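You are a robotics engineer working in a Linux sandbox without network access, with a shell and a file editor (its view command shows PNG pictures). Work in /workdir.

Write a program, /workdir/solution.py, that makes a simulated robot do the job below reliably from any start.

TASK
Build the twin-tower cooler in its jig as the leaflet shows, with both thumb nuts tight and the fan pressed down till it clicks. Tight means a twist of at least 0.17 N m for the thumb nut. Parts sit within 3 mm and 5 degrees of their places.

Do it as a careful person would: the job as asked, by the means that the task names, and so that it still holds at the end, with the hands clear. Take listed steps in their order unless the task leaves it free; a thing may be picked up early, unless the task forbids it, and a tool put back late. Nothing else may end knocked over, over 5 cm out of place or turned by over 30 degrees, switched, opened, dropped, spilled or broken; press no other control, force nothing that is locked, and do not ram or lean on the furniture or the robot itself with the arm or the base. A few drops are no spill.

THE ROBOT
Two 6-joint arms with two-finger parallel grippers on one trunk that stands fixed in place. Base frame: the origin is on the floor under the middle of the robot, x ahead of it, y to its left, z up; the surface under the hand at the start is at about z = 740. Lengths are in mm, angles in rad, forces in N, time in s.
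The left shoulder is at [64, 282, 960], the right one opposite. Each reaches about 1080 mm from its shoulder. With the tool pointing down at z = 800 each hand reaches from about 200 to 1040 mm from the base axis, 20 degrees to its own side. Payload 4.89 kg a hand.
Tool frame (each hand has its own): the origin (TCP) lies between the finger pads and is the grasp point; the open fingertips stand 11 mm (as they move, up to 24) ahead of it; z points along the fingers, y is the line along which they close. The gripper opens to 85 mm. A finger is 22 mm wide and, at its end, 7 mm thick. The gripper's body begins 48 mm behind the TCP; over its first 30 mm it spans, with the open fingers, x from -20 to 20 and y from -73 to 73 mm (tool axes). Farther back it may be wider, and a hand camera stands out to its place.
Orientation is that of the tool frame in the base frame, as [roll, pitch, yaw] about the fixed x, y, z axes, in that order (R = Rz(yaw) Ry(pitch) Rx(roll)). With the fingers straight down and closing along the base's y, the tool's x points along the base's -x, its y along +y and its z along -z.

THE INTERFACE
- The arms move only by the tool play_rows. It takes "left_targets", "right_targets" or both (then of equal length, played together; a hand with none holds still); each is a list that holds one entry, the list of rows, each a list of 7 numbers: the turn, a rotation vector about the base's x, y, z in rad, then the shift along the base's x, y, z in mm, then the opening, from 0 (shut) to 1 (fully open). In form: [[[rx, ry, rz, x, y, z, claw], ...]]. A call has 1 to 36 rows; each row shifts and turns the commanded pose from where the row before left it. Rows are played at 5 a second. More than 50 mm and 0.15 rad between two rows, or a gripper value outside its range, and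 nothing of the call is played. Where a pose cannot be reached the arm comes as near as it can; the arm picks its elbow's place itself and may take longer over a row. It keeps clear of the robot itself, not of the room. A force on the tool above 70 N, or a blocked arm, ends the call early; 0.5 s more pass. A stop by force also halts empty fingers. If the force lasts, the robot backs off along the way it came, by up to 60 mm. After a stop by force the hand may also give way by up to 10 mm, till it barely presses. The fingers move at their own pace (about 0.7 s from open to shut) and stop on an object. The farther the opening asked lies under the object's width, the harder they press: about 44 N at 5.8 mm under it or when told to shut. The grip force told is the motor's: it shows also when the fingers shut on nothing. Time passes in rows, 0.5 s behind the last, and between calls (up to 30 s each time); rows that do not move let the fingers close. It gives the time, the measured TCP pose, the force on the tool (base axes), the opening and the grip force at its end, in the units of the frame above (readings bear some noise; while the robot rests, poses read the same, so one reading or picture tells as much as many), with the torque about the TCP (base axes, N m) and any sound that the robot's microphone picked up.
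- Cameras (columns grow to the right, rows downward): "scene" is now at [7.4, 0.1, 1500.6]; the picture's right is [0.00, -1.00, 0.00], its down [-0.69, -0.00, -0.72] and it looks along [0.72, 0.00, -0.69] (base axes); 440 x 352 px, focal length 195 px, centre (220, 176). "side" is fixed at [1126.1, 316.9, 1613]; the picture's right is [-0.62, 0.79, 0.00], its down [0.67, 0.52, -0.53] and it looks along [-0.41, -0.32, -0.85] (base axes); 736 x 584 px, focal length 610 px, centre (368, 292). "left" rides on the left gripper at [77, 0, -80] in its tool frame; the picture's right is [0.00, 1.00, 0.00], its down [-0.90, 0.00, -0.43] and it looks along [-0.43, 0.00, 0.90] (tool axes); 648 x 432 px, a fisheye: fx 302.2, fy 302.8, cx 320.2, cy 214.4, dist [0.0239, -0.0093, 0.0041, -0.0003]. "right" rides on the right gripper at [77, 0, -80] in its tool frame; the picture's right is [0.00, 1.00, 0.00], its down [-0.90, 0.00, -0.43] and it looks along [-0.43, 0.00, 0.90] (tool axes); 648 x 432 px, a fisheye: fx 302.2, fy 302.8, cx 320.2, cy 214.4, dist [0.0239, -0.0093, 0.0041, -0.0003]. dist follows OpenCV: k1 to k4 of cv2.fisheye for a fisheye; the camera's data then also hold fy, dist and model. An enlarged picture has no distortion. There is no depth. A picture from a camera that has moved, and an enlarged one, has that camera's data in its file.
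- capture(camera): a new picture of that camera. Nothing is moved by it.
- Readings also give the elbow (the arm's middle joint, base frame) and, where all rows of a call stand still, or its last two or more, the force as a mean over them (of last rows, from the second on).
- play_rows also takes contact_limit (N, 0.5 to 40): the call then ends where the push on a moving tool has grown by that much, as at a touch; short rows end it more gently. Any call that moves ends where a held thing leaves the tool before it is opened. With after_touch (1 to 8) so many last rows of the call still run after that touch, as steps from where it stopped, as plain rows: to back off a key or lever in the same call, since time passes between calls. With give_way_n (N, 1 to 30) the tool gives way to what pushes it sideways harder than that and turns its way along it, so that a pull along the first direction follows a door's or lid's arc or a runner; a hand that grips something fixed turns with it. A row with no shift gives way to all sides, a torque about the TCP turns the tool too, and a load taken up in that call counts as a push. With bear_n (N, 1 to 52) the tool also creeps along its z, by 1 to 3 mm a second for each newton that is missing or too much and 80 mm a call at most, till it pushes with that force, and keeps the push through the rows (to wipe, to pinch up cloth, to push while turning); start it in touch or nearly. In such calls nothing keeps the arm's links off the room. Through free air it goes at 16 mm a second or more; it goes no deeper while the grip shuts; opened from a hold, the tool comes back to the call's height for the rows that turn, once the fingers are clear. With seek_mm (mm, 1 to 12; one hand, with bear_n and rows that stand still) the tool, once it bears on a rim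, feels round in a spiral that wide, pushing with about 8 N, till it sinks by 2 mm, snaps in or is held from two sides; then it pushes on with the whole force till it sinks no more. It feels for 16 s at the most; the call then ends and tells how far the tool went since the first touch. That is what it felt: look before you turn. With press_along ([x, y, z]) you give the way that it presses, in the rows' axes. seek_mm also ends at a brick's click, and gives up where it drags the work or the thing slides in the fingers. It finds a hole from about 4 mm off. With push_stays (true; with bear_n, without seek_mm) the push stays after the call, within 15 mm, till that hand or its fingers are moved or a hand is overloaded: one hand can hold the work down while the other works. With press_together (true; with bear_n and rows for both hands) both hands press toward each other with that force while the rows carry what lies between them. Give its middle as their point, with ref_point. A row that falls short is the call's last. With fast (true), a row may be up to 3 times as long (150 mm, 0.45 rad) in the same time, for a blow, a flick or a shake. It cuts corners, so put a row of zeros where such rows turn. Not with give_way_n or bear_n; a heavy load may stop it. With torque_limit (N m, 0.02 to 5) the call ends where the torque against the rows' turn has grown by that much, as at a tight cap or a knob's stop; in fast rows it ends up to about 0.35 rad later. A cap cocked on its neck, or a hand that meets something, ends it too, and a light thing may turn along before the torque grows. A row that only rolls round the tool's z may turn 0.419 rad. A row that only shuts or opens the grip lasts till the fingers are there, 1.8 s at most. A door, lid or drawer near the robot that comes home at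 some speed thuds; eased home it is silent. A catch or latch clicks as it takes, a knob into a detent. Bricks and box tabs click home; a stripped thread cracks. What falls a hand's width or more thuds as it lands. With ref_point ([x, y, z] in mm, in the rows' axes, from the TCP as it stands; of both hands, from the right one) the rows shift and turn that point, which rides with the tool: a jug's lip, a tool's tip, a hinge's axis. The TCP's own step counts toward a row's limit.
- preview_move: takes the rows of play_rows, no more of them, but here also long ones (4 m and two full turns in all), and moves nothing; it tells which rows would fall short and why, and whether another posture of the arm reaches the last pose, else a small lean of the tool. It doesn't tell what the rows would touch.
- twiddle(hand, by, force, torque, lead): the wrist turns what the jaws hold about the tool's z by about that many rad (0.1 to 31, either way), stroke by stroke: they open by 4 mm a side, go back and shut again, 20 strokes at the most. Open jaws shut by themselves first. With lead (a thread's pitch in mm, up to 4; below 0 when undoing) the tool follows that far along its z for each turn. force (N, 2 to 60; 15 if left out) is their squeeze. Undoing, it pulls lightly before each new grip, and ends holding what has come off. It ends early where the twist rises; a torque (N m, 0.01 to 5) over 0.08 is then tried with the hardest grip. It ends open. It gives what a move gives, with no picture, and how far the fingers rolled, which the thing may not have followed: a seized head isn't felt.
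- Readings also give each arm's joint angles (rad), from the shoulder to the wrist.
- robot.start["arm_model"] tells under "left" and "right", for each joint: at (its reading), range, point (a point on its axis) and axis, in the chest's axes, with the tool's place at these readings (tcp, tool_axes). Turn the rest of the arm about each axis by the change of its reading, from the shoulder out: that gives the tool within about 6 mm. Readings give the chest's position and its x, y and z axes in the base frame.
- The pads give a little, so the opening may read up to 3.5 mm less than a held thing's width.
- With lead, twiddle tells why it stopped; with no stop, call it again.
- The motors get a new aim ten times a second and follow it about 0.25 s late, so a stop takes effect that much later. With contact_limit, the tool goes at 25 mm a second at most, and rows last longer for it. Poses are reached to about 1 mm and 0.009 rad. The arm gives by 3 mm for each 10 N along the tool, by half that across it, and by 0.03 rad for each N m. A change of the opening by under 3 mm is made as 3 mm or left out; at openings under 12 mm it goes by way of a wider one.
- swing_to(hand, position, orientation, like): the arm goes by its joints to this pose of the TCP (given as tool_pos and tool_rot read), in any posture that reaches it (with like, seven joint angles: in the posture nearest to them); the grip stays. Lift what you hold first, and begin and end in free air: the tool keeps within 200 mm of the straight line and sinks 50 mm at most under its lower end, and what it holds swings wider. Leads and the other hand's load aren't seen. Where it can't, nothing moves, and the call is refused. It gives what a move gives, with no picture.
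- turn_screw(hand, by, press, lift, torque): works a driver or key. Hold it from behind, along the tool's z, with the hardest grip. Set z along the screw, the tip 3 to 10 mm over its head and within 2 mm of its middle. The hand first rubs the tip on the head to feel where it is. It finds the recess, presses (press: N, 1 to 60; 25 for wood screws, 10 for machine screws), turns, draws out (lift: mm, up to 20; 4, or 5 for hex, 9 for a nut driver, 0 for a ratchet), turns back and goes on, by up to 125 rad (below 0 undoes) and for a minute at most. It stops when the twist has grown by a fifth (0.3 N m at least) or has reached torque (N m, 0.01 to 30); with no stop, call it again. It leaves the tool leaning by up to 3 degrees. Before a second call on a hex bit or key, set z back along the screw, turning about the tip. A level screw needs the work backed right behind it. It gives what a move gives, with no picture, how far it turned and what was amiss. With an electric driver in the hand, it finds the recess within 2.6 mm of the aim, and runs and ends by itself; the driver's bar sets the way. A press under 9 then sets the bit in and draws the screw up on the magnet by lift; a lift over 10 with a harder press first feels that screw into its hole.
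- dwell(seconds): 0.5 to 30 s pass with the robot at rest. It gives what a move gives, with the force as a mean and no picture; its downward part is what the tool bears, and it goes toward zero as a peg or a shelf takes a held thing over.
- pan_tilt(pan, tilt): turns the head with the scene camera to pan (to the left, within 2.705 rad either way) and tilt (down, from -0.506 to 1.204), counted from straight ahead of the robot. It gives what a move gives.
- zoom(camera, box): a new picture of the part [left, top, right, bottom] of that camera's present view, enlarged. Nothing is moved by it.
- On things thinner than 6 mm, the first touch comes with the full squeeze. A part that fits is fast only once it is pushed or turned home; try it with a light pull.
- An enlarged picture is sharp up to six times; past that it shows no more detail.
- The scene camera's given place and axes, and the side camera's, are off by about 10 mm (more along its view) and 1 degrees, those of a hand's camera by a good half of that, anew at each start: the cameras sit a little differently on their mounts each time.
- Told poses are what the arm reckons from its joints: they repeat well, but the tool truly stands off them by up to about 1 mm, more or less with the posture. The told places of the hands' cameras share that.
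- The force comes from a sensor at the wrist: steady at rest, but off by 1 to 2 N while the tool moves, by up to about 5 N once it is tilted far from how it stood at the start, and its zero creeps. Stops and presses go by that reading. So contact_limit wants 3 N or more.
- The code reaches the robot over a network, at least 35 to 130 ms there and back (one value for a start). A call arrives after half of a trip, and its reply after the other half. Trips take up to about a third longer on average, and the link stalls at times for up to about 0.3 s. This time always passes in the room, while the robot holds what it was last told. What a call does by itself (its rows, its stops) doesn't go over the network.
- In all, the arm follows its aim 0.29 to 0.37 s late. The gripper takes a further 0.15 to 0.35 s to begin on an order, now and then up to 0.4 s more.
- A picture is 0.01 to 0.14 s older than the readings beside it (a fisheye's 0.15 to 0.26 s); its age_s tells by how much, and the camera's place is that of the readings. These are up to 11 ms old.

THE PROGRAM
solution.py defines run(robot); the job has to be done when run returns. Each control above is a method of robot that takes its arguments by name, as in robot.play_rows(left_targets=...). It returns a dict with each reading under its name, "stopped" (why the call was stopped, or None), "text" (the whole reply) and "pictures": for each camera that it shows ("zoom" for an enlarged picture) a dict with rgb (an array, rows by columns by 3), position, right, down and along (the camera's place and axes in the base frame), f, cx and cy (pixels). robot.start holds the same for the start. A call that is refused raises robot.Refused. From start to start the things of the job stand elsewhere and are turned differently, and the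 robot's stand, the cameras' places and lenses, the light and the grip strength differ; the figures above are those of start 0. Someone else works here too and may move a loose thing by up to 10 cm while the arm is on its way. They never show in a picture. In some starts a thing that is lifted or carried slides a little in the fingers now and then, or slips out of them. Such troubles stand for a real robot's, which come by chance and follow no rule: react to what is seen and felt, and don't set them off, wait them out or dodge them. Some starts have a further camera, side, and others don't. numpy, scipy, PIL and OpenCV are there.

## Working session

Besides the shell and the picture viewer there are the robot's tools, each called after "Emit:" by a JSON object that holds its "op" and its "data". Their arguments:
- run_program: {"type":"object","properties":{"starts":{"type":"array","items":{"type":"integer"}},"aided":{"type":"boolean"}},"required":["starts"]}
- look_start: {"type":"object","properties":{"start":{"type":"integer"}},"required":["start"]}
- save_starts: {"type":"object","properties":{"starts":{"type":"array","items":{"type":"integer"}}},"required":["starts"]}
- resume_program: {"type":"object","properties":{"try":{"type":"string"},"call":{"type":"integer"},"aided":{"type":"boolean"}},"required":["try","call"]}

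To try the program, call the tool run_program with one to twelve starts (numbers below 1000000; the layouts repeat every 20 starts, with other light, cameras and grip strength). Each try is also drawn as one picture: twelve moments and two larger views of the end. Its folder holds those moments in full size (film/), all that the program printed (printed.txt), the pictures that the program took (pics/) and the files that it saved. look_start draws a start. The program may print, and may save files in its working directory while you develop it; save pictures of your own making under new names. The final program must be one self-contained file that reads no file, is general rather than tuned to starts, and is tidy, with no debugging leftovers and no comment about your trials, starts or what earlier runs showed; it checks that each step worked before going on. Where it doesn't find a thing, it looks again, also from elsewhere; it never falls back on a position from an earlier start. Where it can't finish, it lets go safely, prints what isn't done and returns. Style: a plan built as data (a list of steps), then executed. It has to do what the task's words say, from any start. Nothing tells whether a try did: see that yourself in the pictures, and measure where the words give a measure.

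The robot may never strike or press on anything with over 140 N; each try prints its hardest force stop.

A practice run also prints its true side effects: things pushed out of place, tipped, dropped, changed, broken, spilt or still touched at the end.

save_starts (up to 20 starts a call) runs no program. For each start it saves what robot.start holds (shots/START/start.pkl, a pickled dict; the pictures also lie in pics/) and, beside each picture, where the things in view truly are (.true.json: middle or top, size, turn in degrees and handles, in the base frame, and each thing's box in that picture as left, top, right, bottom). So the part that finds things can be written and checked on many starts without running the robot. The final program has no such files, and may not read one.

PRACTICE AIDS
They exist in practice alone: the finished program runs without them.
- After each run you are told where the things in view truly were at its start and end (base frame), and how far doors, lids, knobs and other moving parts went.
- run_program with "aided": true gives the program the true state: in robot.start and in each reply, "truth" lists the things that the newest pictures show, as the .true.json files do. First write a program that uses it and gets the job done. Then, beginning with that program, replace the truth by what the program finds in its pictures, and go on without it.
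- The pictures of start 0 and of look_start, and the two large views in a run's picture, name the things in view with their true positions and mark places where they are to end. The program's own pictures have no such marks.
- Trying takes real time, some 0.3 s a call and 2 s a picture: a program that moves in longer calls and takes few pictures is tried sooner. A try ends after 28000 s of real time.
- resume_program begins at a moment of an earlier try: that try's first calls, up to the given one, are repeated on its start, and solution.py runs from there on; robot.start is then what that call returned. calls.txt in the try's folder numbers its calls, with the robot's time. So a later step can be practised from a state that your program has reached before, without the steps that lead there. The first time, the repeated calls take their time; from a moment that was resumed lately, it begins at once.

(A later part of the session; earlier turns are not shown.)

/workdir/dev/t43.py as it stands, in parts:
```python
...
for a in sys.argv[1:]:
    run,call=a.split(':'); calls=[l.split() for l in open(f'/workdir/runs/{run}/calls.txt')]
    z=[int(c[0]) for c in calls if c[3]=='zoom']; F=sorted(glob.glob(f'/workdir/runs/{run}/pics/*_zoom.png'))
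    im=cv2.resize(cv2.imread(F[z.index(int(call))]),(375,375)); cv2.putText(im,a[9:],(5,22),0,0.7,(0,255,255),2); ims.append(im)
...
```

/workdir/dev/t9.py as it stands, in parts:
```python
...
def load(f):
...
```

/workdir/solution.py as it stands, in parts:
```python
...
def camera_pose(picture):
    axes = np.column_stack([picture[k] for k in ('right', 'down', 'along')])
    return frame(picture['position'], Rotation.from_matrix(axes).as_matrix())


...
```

View /workdir/m.png

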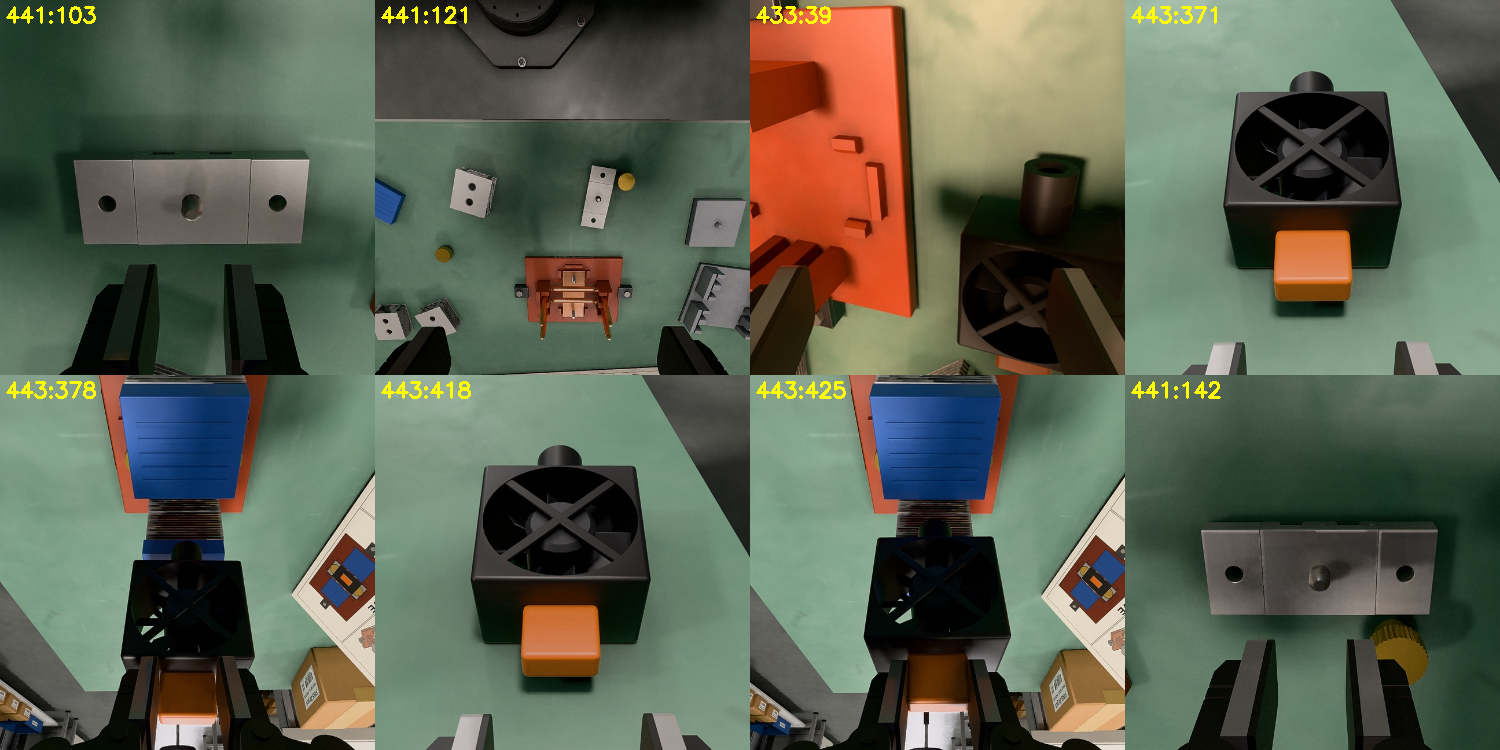

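Emit:
{"op": "run_program", "data": {"starts": [447,448,449,450,451,452,453,454,455,456]}}

```text
start 447: the program ran to its end; ended at 925 s after 333 calls; force stops 0; side effects: none; picture: runs/028_start447/film.png
truly, at the start (base frame, mm): grooved base middle [504.0, 232.0, 754.0], turned 152.0 degrees; clamp block middle [414.0, 207.0, 750.0], turned 27.0 degrees; u-shaped heat pipe middle [656.0, 361.0, 801.0], turned -116.0 degrees; u-shaped heat pipe middle [716.0, 332.0, 801.0], turned -116.0 degrees; fin pack middle [456.0, -11.0, 755.0], turned -131.0 degrees; fin pack middle [657.0, -90.0, 755.0], turned 62.0 degrees; fin pack middle [544.0, -155.0, 755.0], turned 47.0 degrees; fin pack middle [646.0, -216.0, 755.0], turned -40.0 degrees; tower cover middle [740.0, -68.0, 747.0], turned -175.0 degrees; tower cover middle [442.0, 85.0, 747.0], turned -91.0 degrees; thumb nut middle [734.0, 76.0, 751.0], turned -144.0 degrees; thumb nut middle [746.0, -144.0, 751.0], turned 121.0 degrees; tower fan middle [446.0, 367.0, 760.0], turned -178.0 degrees; fan rest middle [537.0, 371.0, 753.0], turned -103.0 degrees; pipe holder middle [696.0, 342.0, 760.0], turned -116.0 degrees; cooler leaflet middle [920.0, 86.0, 873.0], turned -83.0 degrees
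truly, at the end (base frame, mm): grooved base middle [630.0, 100.0, 764.0], turned 90.0 degrees; clamp block middle [630.0, 100.0, 770.0], turned 90.0 degrees; u-shaped heat pipe middle [619.0, 100.0, 809.0], turned -90.0 degrees; u-shaped heat pipe middle [641.0, 100.0, 809.0], turned -90.0 degrees; fin pack middle [631.0, 146.0, 809.0], turned -90.0 degrees; fin pack middle [631.0, 54.0, 809.0], turned 90.0 degrees; fin pack middle [631.0, 146.0, 839.0], turned 90.0 degrees; fin pack middle [631.0, 54.0, 839.0], turned -90.0 degrees; tower cover middle [630.0, 54.0, 861.0], turned -90.0 degrees; tower cover middle [630.0, 146.0, 861.0], turned -90.0 degrees; thumb nut middle [597.0, 99.0, 781.0], turned -67.0 degrees; thumb nut middle [663.0, 100.0, 781.0], turned -164.0 degrees; tower fan middle [630.0, 100.0, 823.0], turned -89.0 degrees; fan rest middle [537.0, 371.0, 753.0], turned -103.0 degrees
The cooler is built.

start 448: the program ran to its end; ended at 956 s after 343 calls; force stops 0; side effects: none; picture: runs/028_start448/film.png
truly, at the start (base frame, mm): grooved base middle [848.0, 41.0, 754.0], turned -162.0 degrees; clamp block middle [583.0, -5.0, 750.0], turned 25.0 degrees; u-shaped heat pipe middle [767.0, 233.0, 801.0], turned -82.0 degrees; u-shaped heat pipe middle [833.0, 242.0, 801.0], turned -82.0 degrees; fin pack middle [828.0, -162.0, 755.0], turned 143.0 degrees; fin pack middle [807.0, -276.0, 755.0], turned 158.0 degrees; fin pack middle [852.0, -49.0, 755.0], turned -94.0 degrees; fin pack middle [855.0, -365.0, 755.0], turned 177.0 degrees; tower cover middle [642.0, -351.0, 747.0], turned 134.0 degrees; tower cover middle [762.0, -429.0, 747.0], turned -132.0 degrees; thumb nut middle [505.0, 49.0, 751.0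], turned -114.0 degrees; thumb nut middle [732.0, -235.0, 751.0], turned 137.0 degrees; tower fan middle [521.0, 154.0, 768.0], turned -109.0 degrees; fan rest middle [577.0, 209.0, 753.0], turned -109.0 degrees
truly, at the end (base frame, mm): grooved base middle [730.0, 0.0, 764.0], turned -89.0 degrees; clamp block middle [730.0, 0.0, 770.0], turned 91.0 degrees; u-shaped heat pipe middle [742.0, 0.0, 809.0], turned -90.0 degrees; u-shaped heat pipe middle [720.0, 0.0, 809.0], turned -90.0 degrees; fin pack middle [731.0, -46.0, 809.0], turned 90.0 degrees; fin pack middle [731.0, 46.0, 839.0], turned 90.0 degrees; fin pack middle [730.0, 46.0, 809.0], turned -90.0 degrees; fin pack middle [731.0, -46.0, 839.0], turned 90.0 degrees; tower cover middle [730.0, 46.0, 861.0], turned 90.0 degrees; tower cover middle [731.0, -47.0, 861.0], turned -90.0 degrees; thumb nut middle [697.0, 0.0, 781.0], turned -43.0 degrees; thumb nut middle [763.0, 0.0, 781.0], turned -152.0 degrees; tower fan middle [730.0, 0.0, 823.0], turned 89.0 degrees
The cooler is built.

start 449: the program ran to its end; ended at 1049 s after 390 calls; force stops 0; side effects: none; picture: runs/028_start449/film.png
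truly, at the start (base frame, mm): grooved base middle [571.0, 126.0, 754.0], turned 91.0 degrees; clamp block middle [634.0, -57.0, 750.0], turned -180.0 degrees; u-shaped heat pipe middle [740.0, 275.0, 801.0], turned -116.0 degrees; u-shaped heat pipe middle [799.0, 246.0, 801.0], turned -116.0 degrees; fin pack middle [619.0, -179.0, 755.0], turned -148.0 degrees; fin pack middle [568.0, -272.0, 755.0], turned -168.0 degrees; fin pack middle [833.0, -115.0, 755.0], turned -51.0 degrees; fin pack middle [714.0, -210.0, 755.0], turned 104.0 degrees; tower cover middle [800.0, -303.0, 747.0], turned -146.0 degrees; tower cover middle [656.0, -315.0, 747.0], turned -162.0 degrees; thumb nut middle [758.0, -142.0, 751.0], turned -119.0 degrees; thumb nut middle [560.0, -59.0, 751.0], turned 83.0 degrees; tower fan middle [784.0, 99.0, 765.0], turned 90.0 degrees; fan rest middle [610.0, 215.0, 753.0], turned -90.0 degrees; pipe holder middle [780.0, 256.0, 760.0], turned -116.0 degrees
truly, at the end (base frame, mm): grooved base middle [730.0, 0.0, 764.0], turned 91.0 degrees; clamp block middle [730.0, 0.0, 770.0], turned -90.0 degrees; u-shaped heat pipe middle [719.0, 0.0, 809.0], turned -90.0 degrees; u-shaped heat pipe middle [741.0, 0.0, 809.0], turned -90.0 degrees; fin pack middle [730.0, 46.0, 809.0], turned -90.0 degrees; fin pack middle [731.0, -46.0, 839.0], turned -90.0 degrees; fin pack middle [730.0, 46.0, 839.0], turned -90.0 degrees; fin pack middle [731.0, -46.0, 809.0], turned 90.0 degrees; tower cover middle [730.0, 45.0, 861.0], turned -90.0 degrees; tower cover middle [731.0, -46.0, 861.0], turned -90.0 degrees; thumb nut middle [763.0, 0.0, 781.0], turned -45.0 degrees; thumb nut middle [697.0, 0.0, 781.0], turned 155.0 degrees; tower fan middle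 [730.0, 0.0, 823.0], turned -90.0 degrees
Setback: the fingers missed the fin pack
The cooler is built.

start 450: the program ran to its end; ended at 1205 s after 439 calls; force stops 0; side effects: none; picture: runs/028_start450/film.png
truly, at the start (base frame, mm): grooved base middle [497.0, 218.0, 754.0], turned -73.0 degrees; clamp block middle [582.0, 179.0, 750.0], turned 0.0 degrees; u-shaped heat pipe middle [675.0, 332.0, 801.0], turned -77.0 degrees; u-shaped heat pipe middle [740.0, 347.0, 801.0], turned -77.0 degrees; fin pack middle [541.0, 78.0, 755.0], turned 115.0 degrees; fin pack middle [556.0, -127.0, 755.0], turned 11.0 degrees; fin pack middle [769.0, -31.0, 755.0], turned -3.0 degrees; fin pack middle [608.0, -223.0, 755.0], turned -137.0 degrees; tower cover middle [614.0, -34.0, 747.0], turned -175.0 degrees; tower cover middle [507.0, -251.0, 747.0], turned -128.0 degrees; thumb nut middle [799.0, 81.0, 751.0], turned 138.0 degrees; thumb nut middle [711.0, -106.0, 751.0], turned 69.0 degrees; tower fan middle [519.0, 330.0, 767.0], turned -176.0 degrees; fan rest middle [584.0, 324.0, 753.0], turned -92.0 degrees; pipe holder middle [719.0, 342.0, 760.0], turned -77.0 degrees
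truly, at the end (base frame, mm): grooved base middle [680.0, 100.0, 764.0], turned -89.0 degrees; clamp block middle [680.0, 100.0, 770.0], turned 90.0 degrees; u-shaped heat pipe middle [691.0, 100.0, 809.0], turned -90.0 degrees; u-shaped heat pipe middle [669.0, 100.0, 809.0], turned -90.0 degrees; fin pack middle [680.0, 146.0, 809.0], turned 90.0 degrees; fin pack middle [680.0, 145.0, 839.0], turned 90.0 degrees; fin pack middle [680.0, 54.0, 809.0], turned -90.0 degrees; fin pack middle [681.0, 54.0, 839.0], turned -90.0 degrees; tower cover middle [679.0, 146.0, 861.0], turned -90.0 degrees; tower cover middle [680.0, 54.0, 861.0], turned -90.0 degrees; thumb nut middle [647.0, 99.0, 781.0], turned -158.0 degrees; thumb nut middle [713.0, 100.0, 781.0], turned 148.0 degrees; tower fan middle [680.0, 100.0, 823.0], turned -90.0 degrees; fan rest middle [584.0, 324.0, 753.0], turned -92.0 degrees
Setback: the fingers missed the thumb nut
Setback: a part slipped out of the left hand
The cooler is built.

start 451: the program ran to its end; ended at 980 s after 351 calls; force stops 0; side effects: none; picture: runs/028_start451/film.png
truly, at the start (base frame, mm): grooved base middle [570.0, 170.0, 754.0], turned -164.0 degrees; clamp block middle [536.0, 70.0, 750.0], turned -93.0 degrees; u-shaped heat pipe middle [710.0, 281.0, 801.0], turned -81.0 degrees; u-shaped heat pipe middle [775.0, 290.0, 801.0], turned -81.0 degrees; fin pack middle [552.0, -55.0, 755.0], turned -138.0 degrees; fin pack middle [666.0, -355.0, 755.0], turned 7.0 degrees; fin pack middle [685.0, -104.0, 755.0], turned -16.0 degrees; fin pack middle [755.0, -301.0, 755.0], turned -155.0 degrees; tower cover middle [591.0, -239.0, 747.0], turned 67.0 degrees; tower cover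 middle [464.0, -109.0, 747.0], turned 153.0 degrees; thumb nut middle [763.0, -105.0, 751.0], turned 22.0 degrees; thumb nut middle [640.0, 191.0, 751.0], turned -145.0 degrees; tower fan middle [503.0, 300.0, 775.0], turned 38.0 degrees; fan rest middle [479.0, 272.0, 753.0], turned -86.0 degrees; pipe holder middle [754.0, 287.0, 760.0], turned -81.0 degrees
truly, at the end (base frame, mm): grooved base middle [680.0, 50.0, 764.0], turned -90.0 degrees; clamp block middle [680.0, 50.0, 770.0], turned -89.0 degrees; u-shaped heat pipe middle [691.0, 50.0, 809.0], turned -90.0 degrees; u-shaped heat pipe middle [669.0, 50.0, 809.0], turned -90.0 degrees; fin pack middle [680.0, 95.0, 809.0], turned -90.0 degrees; fin pack middle [681.0, 4.0, 839.0], turned 90.0 degrees; fin pack middle [680.0, 4.0, 809.0], turned -89.0 degrees; fin pack middle [680.0, 96.0, 839.0], turned -90.0 degrees; tower cover middle [680.0, 4.0, 861.0], turned 91.0 degrees; tower cover middle [680.0, 96.0, 861.0], turned 90.0 degrees; thumb nut middle [713.0, 50.0, 781.0], turned 95.0 degrees; thumb nut middle [647.0, 49.0, 781.0], turned -65.0 degrees; tower fan middle [680.0, 50.0, 823.0], turned 90.0 degrees; fan rest middle [480.0, 272.0, 753.0], turned -86.0 degrees
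The cooler is built.

start 452: the program ran to its end; ended at 942 s after 349 calls; force stops 0; side effects: none; picture: runs/028_start452/film.png
truly, at the start (base frame, mm): grooved base middle [415.0, 151.0, 754.0], turned 180.0 degrees; clamp block middle [474.0, 13.0, 750.0], turned -167.0 degrees; u-shaped heat pipe middle [644.0, 229.0, 801.0], turned -117.0 degrees; u-shaped heat pipe middle [702.0, 199.0, 801.0], turned -117.0 degrees; fin pack middle [735.0, -274.0, 755.0], turned -164.0 degrees; fin pack middle [452.0, -112.0, 755.0], turned 65.0 degrees; fin pack middle [601.0, -266.0, 755.0], turned 39.0 degrees; fin pack middle [759.0, 70.0, 755.0], turned -23.0 degrees; tower cover middle [574.0, -147.0, 747.0], turned 140.0 degrees; tower cover middle [742.0, -114.0, 747.0], turned 91.0 degrees; thumb nut middle [552.0, -49.0, 751.0], turned -144.0 degrees; thumb nut middle [433.0, -179.0, 751.0], turned -8.0 degrees; tower fan middle [525.0, 144.0, 775.0], turned -58.0 degrees; pipe holder middle [683.0, 208.0, 760.0], turned -117.0 degrees; fan rest middle [500.0, 182.0, 753.0], turned -97.0 degrees; cooler leaflet middle [925.0, 41.0, 873.0], turned -91.0 degrees
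truly, at the end (base frame, mm): grooved base middle [630.0, 0.0, 764.0], turned -89.0 degrees; clamp block middle [629.0, 0.0, 770.0], turned -90.0 degrees; u-shaped heat pipe middle [619.0, 0.0, 809.0], turned -90.0 degrees; u-shaped heat pipe middle [641.0, 0.0, 809.0], turned -90.0 degrees; fin pack middle [630.0, -47.0, 839.0], turned -90.0 degrees; fin pack middle [630.0, -47.0, 809.0], turned 91.0 degrees; fin pack middle [631.0, 46.0, 839.0], turned 90.0 degrees; fin pack middle [630.0, 46.0, 809.0], turned -90.0 degrees; tower cover middle [631.0, -46.0, 861.0], turned 89.0 degrees; tower cover middle [630.0, 46.0, 861.0], turned 90.0 degrees; thumb nut middle [597.0, 0.0, 781.0], turned -73.0 degrees; thumb nut middle [663.0, 0.0, 781.0], turned 58.0 degrees; tower fan middle [629.0, 0.0, 823.0], turned -90.0 degrees
The cooler is built.

start 453: the program ran to its end; ended at 1095 s after 403 calls; force stops 0; side effects: none; picture: runs/028_start453/film.png
truly, at the start (base frame, mm): grooved base middle [518.0, -205.0, 754.0], turned -157.0 degrees; clamp block middle [518.0, 16.0, 750.0], turned -31.0 degrees; u-shaped heat pipe middle [688.0, 166.0, 801.0], turned -64.0 degrees; u-shaped heat pipe middle [747.0, 195.0, 801.0], turned -64.0 degrees; fin pack middle [624.0, -195.0, 755.0], turned 175.0 degrees; fin pack middle [686.0, -362.0, 755.0], turned -130.0 degrees; fin pack middle [535.0, -333.0, 755.0], turned 121.0 degrees; fin pack middle [768.0, -199.0, 755.0], turned -46.0 degrees; tower cover middle [575.0, -86.0, 747.0], turned 63.0 degrees; tower cover middle [791.0, -315.0, 747.0], turned -179.0 degrees; thumb nut middle [514.0, -450.0, 751.0], turned -158.0 degrees; thumb nut middle [631.0, -293.0, 751.0], turned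 20.0 degrees; tower fan middle [762.0, -46.0, 767.0], turned -2.0 degrees; fan rest middle [560.0, 165.0, 753.0], turned -90.0 degrees; pipe holder middle [728.0, 185.0, 760.0], turned -64.0 degrees
truly, at the end (base frame, mm): grooved base middle [680.0, -50.0, 764.0], turned -89.0 degrees; clamp block middle [679.0, -50.0, 770.0], turned -90.0 degrees; u-shaped heat pipe middle [691.0, -50.0, 809.0], turned -90.0 degrees; u-shaped heat pipe middle [669.0, -50.0, 809.0], turned -90.0 degrees; fin pack middle [680.0, -5.0, 809.0], turned 90.0 degrees; fin pack middle [680.0, -5.0, 839.0], turned -90.0 degrees; fin pack middle [680.0, -96.0, 839.0], turned 90.0 degrees; fin pack middle [680.0, -96.0, 809.0], turned -90.0 degrees; tower cover middle [680.0, -5.0, 861.0], turned 90.0 degrees; tower cover middle [680.0, -97.0, 861.0], turned -90.0 degrees; thumb nut middle [713.0, -50.0, 781.0], turned -86.0 degrees; thumb nut middle [647.0, -51.0, 781.0], turned 93.0 degrees; tower fan middle [679.0, -50.0, 823.0], turned -90.0 degrees
Setback: the fingers missed the clamp block
The cooler is built.

start 454: the program ran to its end; ended at 1255 s after 454 calls; force stops 0; side effects: none; picture: runs/028_start454/film.png
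truly, at the start (base frame, mm): grooved base middle [465.0, 189.0, 754.0], turned -14.0 degrees; clamp block middle [585.0, 166.0, 750.0], turned -104.0 degrees; u-shaped heat pipe middle [670.0, 245.0, 801.0], turned -84.0 degrees; u-shaped heat pipe middle [736.0, 252.0, 801.0], turned -84.0 degrees; fin pack middle [759.0, -77.0, 755.0], turned -154.0 degrees; fin pack middle [505.0, -159.0, 755.0], turned -174.0 degrees; fin pack middle [501.0, -1.0, 755.0], turned -43.0 degrees; fin pack middle [715.0, -218.0, 755.0], turned -56.0 degrees; tower cover middle [644.0, -108.0, 747.0], turned -5.0 degrees; tower cover middle [485.0, -323.0, 747.0], turned -106.0 degrees; thumb nut middle [569.0, -63.0, 751.0], turned -75.0 degrees; thumb nut middle [599.0, -230.0, 751.0], turned -35.0 degrees; tower fan middle [488.0, 90.0, 759.0], turned -63.0 degrees; fan rest middle [560.0, 265.0, 753.0], turned -90.0 degrees; pipe holder middle [715.0, 250.0, 760.0], turned -84.0 degrees
truly, at the end (base frame, mm): grooved base middle [680.0, 50.0, 764.0], turned -89.0 degrees; clamp block middle [680.0, 50.0, 770.0], turned -89.0 degrees; u-shaped heat pipe middle [691.0, 50.0, 809.0], turned -90.0 degrees; u-shaped heat pipe middle [669.0, 49.0, 809.0], turned -90.0 degrees; fin pack middle [680.0, 95.0, 809.0], turned -89.0 degrees; fin pack middle [681.0, 95.0, 839.0], turned -90.0 degrees; fin pack middle [680.0, 3.0, 809.0], turned -90.0 degrees; fin pack middle [681.0, 4.0, 839.0], turned -90.0 degrees; tower cover middle [681.0, 95.0, 861.0], turned 89.0 degrees; tower cover middle [680.0, 4.0, 861.0], turned -90.0 degrees; thumb nut middle [647.0, 50.0, 781.0], turned 78.0 degrees; thumb nut middle [713.0, 50.0, 781.0], turned 47.0 degrees; tower fan middle [680.0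, 50.0, 823.0], turned -90.0 degrees
Setback: the fingers missed the thumb nut
Setback: a part slipped out of the left hand
The cooler is built.

start 455: the program ran to its end; ended at 1308 s after 483 calls; force stops 0; side effects: none; picture: runs/028_start455/film.png
truly, at the start (base frame, mm): grooved base middle [581.0, 256.0, 754.0], turned 76.0 degrees; clamp block middle [533.0, 104.0, 750.0], turned 107.0 degrees; u-shaped heat pipe middle [683.0, 350.0, 801.0], turned -85.0 degrees; u-shaped heat pipe middle [748.0, 355.0, 801.0], turned -85.0 degrees; fin pack middle [560.0, -134.0, 755.0], turned 138.0 degrees; fin pack middle [685.0, -222.0, 755.0], turned 6.0 degrees; fin pack middle [786.0, -56.0, 755.0], turned -28.0 degrees; fin pack middle [604.0, -318.0, 755.0], turned 149.0 degrees; tower cover middle [881.0, -206.0, 747.0], turned 141.0 degrees; tower cover middle [653.0, -77.0, 747.0], turned 123.0 degrees; thumb nut middle [639.0, 187.0, 751.0], turned 2.0 degrees; thumb nut middle [796.0, -216.0, 751.0], turned 62.0 degrees; tower fan middle [518.0, 358.0, 759.0], turned 173.0 degrees; fan rest middle [601.0, 385.0, 753.0], turned -66.0 degrees; pipe holder middle [727.0, 354.0, 760.0], turned -85.0 degrees
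truly, at the end (base frame, mm): grooved base middle [730.0, 100.0, 764.0], turned 91.0 degrees; clamp block middle [730.0, 100.0, 770.0], turned 90.0 degrees; u-shaped heat pipe middle [719.0, 99.0, 809.0], turned -90.0 degrees; u-shaped heat pipe middle [741.0, 100.0, 809.0], turned -90.0 degrees; fin pack middle [730.0, 53.0, 809.0], turned 89.0 degrees; fin pack middle [730.0, 146.0, 839.0], turned 90.0 degrees; fin pack middle [731.0, 146.0, 809.0], turned -90.0 degrees; fin pack middle [731.0, 54.0, 839.0], turned 90.0 degrees; tower cover middle [730.0, 53.0, 861.0], turned 90.0 degrees; tower cover middle [730.0, 145.0, 861.0], turned 90.0 degrees; thumb nut middle [697.0, 99.0, 781.0], turned 75.0 degrees; thumb nut middle [763.0, 100.0, 781.0], turned 129.0 degrees; tower fan middle [730.0, 100.0, 823.0], turned 90.0 degrees; fan rest middle [601.0, 385.0, 753.0], turned -66.0 degrees
Setback: a part slipped out of the left hand
Setback: a part slipped out of the left hand
Setback: a part slipped out of the left hand
The cooler is built.

start 456: the program ran to its end; ended at 1161 s after 434 calls; force stops 0; side effects: none; picture: runs/028_start456/film.png
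truly, at the start (base frame, mm): grooved base middle [662.0, 47.0, 754.0], turned 62.0 degrees; clamp block middle [693.0, -157.0, 750.0], turned -144.0 degrees; u-shaped heat pipe middle [829.0, 244.0, 801.0], turned -87.0 degrees; u-shaped heat pipe middle [895.0, 247.0, 801.0], turned -87.0 degrees; fin pack middle [725.0, -323.0, 755.0], turned -148.0 degrees; fin pack middle [952.0, -62.0, 755.0], turned 2.0 degrees; fin pack middle [779.0, -171.0, 755.0], turned -9.0 degrees; fin pack middle [934.0, -332.0, 755.0], turned 89.0 degrees; tower cover middle [958.0, -155.0, 747.0], turned 33.0 degrees; tower cover middle [633.0, -271.0, 747.0], turned -139.0 degrees; thumb nut middle [744.0, -253.0, 751.0], turned 33.0 degrees; thumb nut middle [616.0, -107.0, 751.0], turned 156.0 degrees; tower fan middle [875.0, -6.0, 775.0], turned -16.0 degrees; fan rest middle [710.0, 215.0, 753.0], turned -90.0 degrees
truly, at the end (base frame, mm): grooved base middle [830.0, 0.0, 764.0], turned 91.0 degrees; clamp block middle [830.0, 0.0, 770.0], turned -89.0 degrees; u-shaped heat pipe middle [841.0, 0.0, 809.0], turned -90.0 degrees; u-shaped heat pipe middle [819.0, 0.0, 809.0], turned -90.0 degrees; fin pack middle [830.0, 46.0, 839.0], turned -90.0 degrees; fin pack middle [830.0, 46.0, 809.0], turned -90.0 degrees; fin pack middle [830.0, -46.0, 809.0], turned -90.0 degrees; fin pack middle [831.0, -46.0, 839.0], turned 90.0 degrees; tower cover middle [830.0, 46.0, 861.0], turned 90.0 degrees; tower cover middle [830.0, -47.0, 861.0], turned -90.0 degrees; thumb nut middle [863.0, 0.0, 781.0], turned -104.0 degrees; thumb nut middle [797.0, 0.0, 781.0], turned -128.0 degrees; tower fan middle [830.0, 0.0, 823.0], turned 90.0 degrees
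Setback: the fingers missed the fin pack
The cooler is built.
```

```bash
cd /workdir && cat > dev/t56.py <<'E'
# for each re-survey: the last close picture before it, and the first close picture after it, with camera places
import glob,cv2,json,numpy as np,sys
ims=[]
for run in sys.argv[1:]:
    calls=[l.split() for l in open(f'/workdir/runs/{run}/calls.txt')]
    z=[int(c[0]) for c in calls if c[3]=='zoom']; F=sorted(glob.glob(f'/workdir/runs/{run}/pics/*_zoom.png'))
    P=[json.load(open(f[:-3]+'json')) for f in F]
    first=[i for i,p in enumerate(P) if i>5 and np.linalg.norm(np.subtract(p['position'],P[0]['position']))<5]
    i=first[0]; print(run,'look',z[i-1],P[i-1]['position'],'calls between',z[i]-z[i-1])
    def ground(p,uv,h): r=np.array(p['along'])+np.array(p['right'])*(uv[0]-p['cx'])/p['f']+np.array(p['down'])*(uv[1]-p['cy'])/p['f']; return np.array(p['position'])+r*(h-p['position'][2])/r[2]
    im=cv2.imread(F[i-1]); at=ground(P[i-1],np.array(im.shape[1::-1])/2,755)
    def uv(p): d=at-p['position']; return np.array([d@p['right'],d@p['down']])/(d@p['along'])*p['f']+[p['cx'],p['cy']]
    k=min(range(i,i+8),key=lambda k:np.linalg.norm(uv(P[k])-324)); b=cv2.imread(F[k]); c=uv(P[k]).astype(int)
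    cv2.drawMarker(b,tuple(map(int,c)),(255,0,255),cv2.MARKER_CROSS,30,2); b=cv2.copyMakeBorder(b,170,170,170,170,0)[c[1]:c[1]+340,c[0]:c[0]+340]
    a=cv2.resize(im,(300,300)); cv2.putText(a,run[-3:],(5,22),0,0.7,(0,255,255),2); ims.append(np.vstack([a,cv2.resize(b,(300,300))]))
cv2.imwrite('/workdir/m.png',np.hstack(ims))
E
python dev/t56.py 028_start449 028_start450 028_start453 028_start454 028_start456; md5sum solution.py; grep -nE "open\(|pickle|imwrite|truth|start[0-9]|TODO" solution.py; grep -c "print(" solution.py
```

```text
028_start449 look 220 [773.7, -162.6, 907.4] calls between 13
028_start450 look 105 [723.8, 72.2, 913.3] calls between 12
028_start453 look 111 [451.0, 56.2, 915.0] calls between 12
028_start454 look 105 [491.7, -61.7, 914.0] calls between 12
028_start456 look 261 [766.1, -247.1, 907.8] calls between 13
d5c60d6a851430ff3d34ad225c304e1f  solution.py
3
```

View /workdir/m.png

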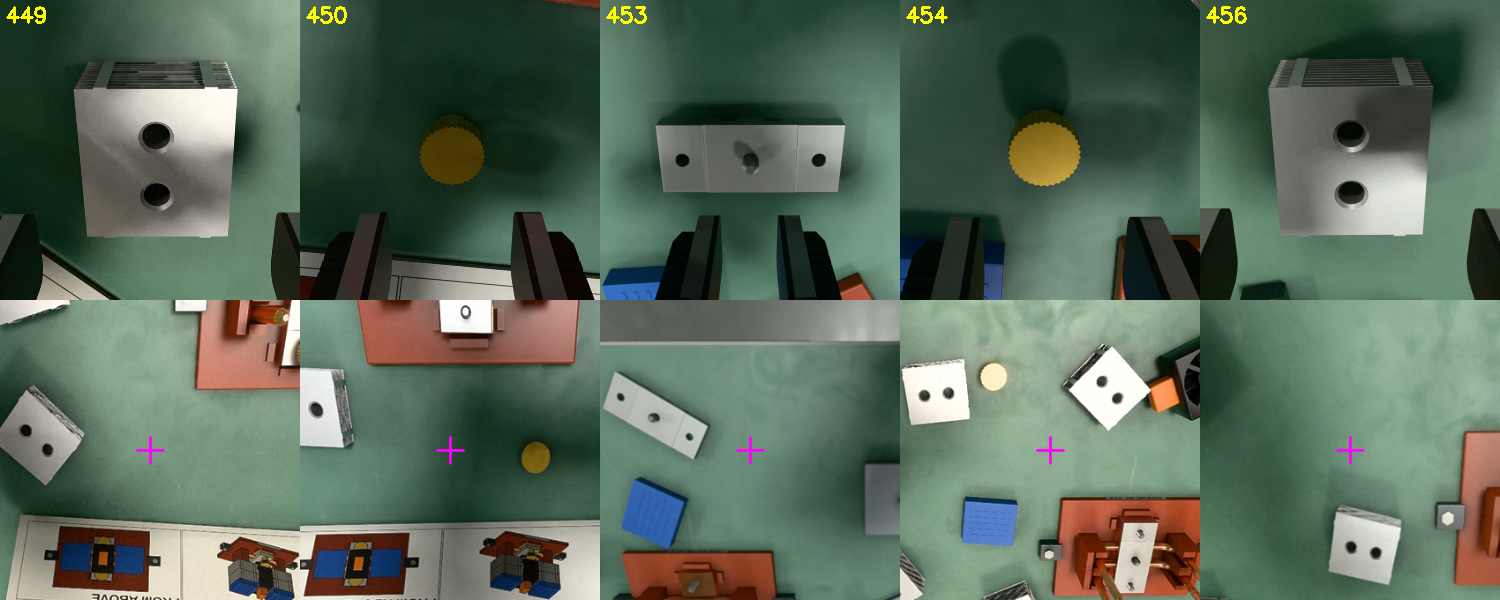

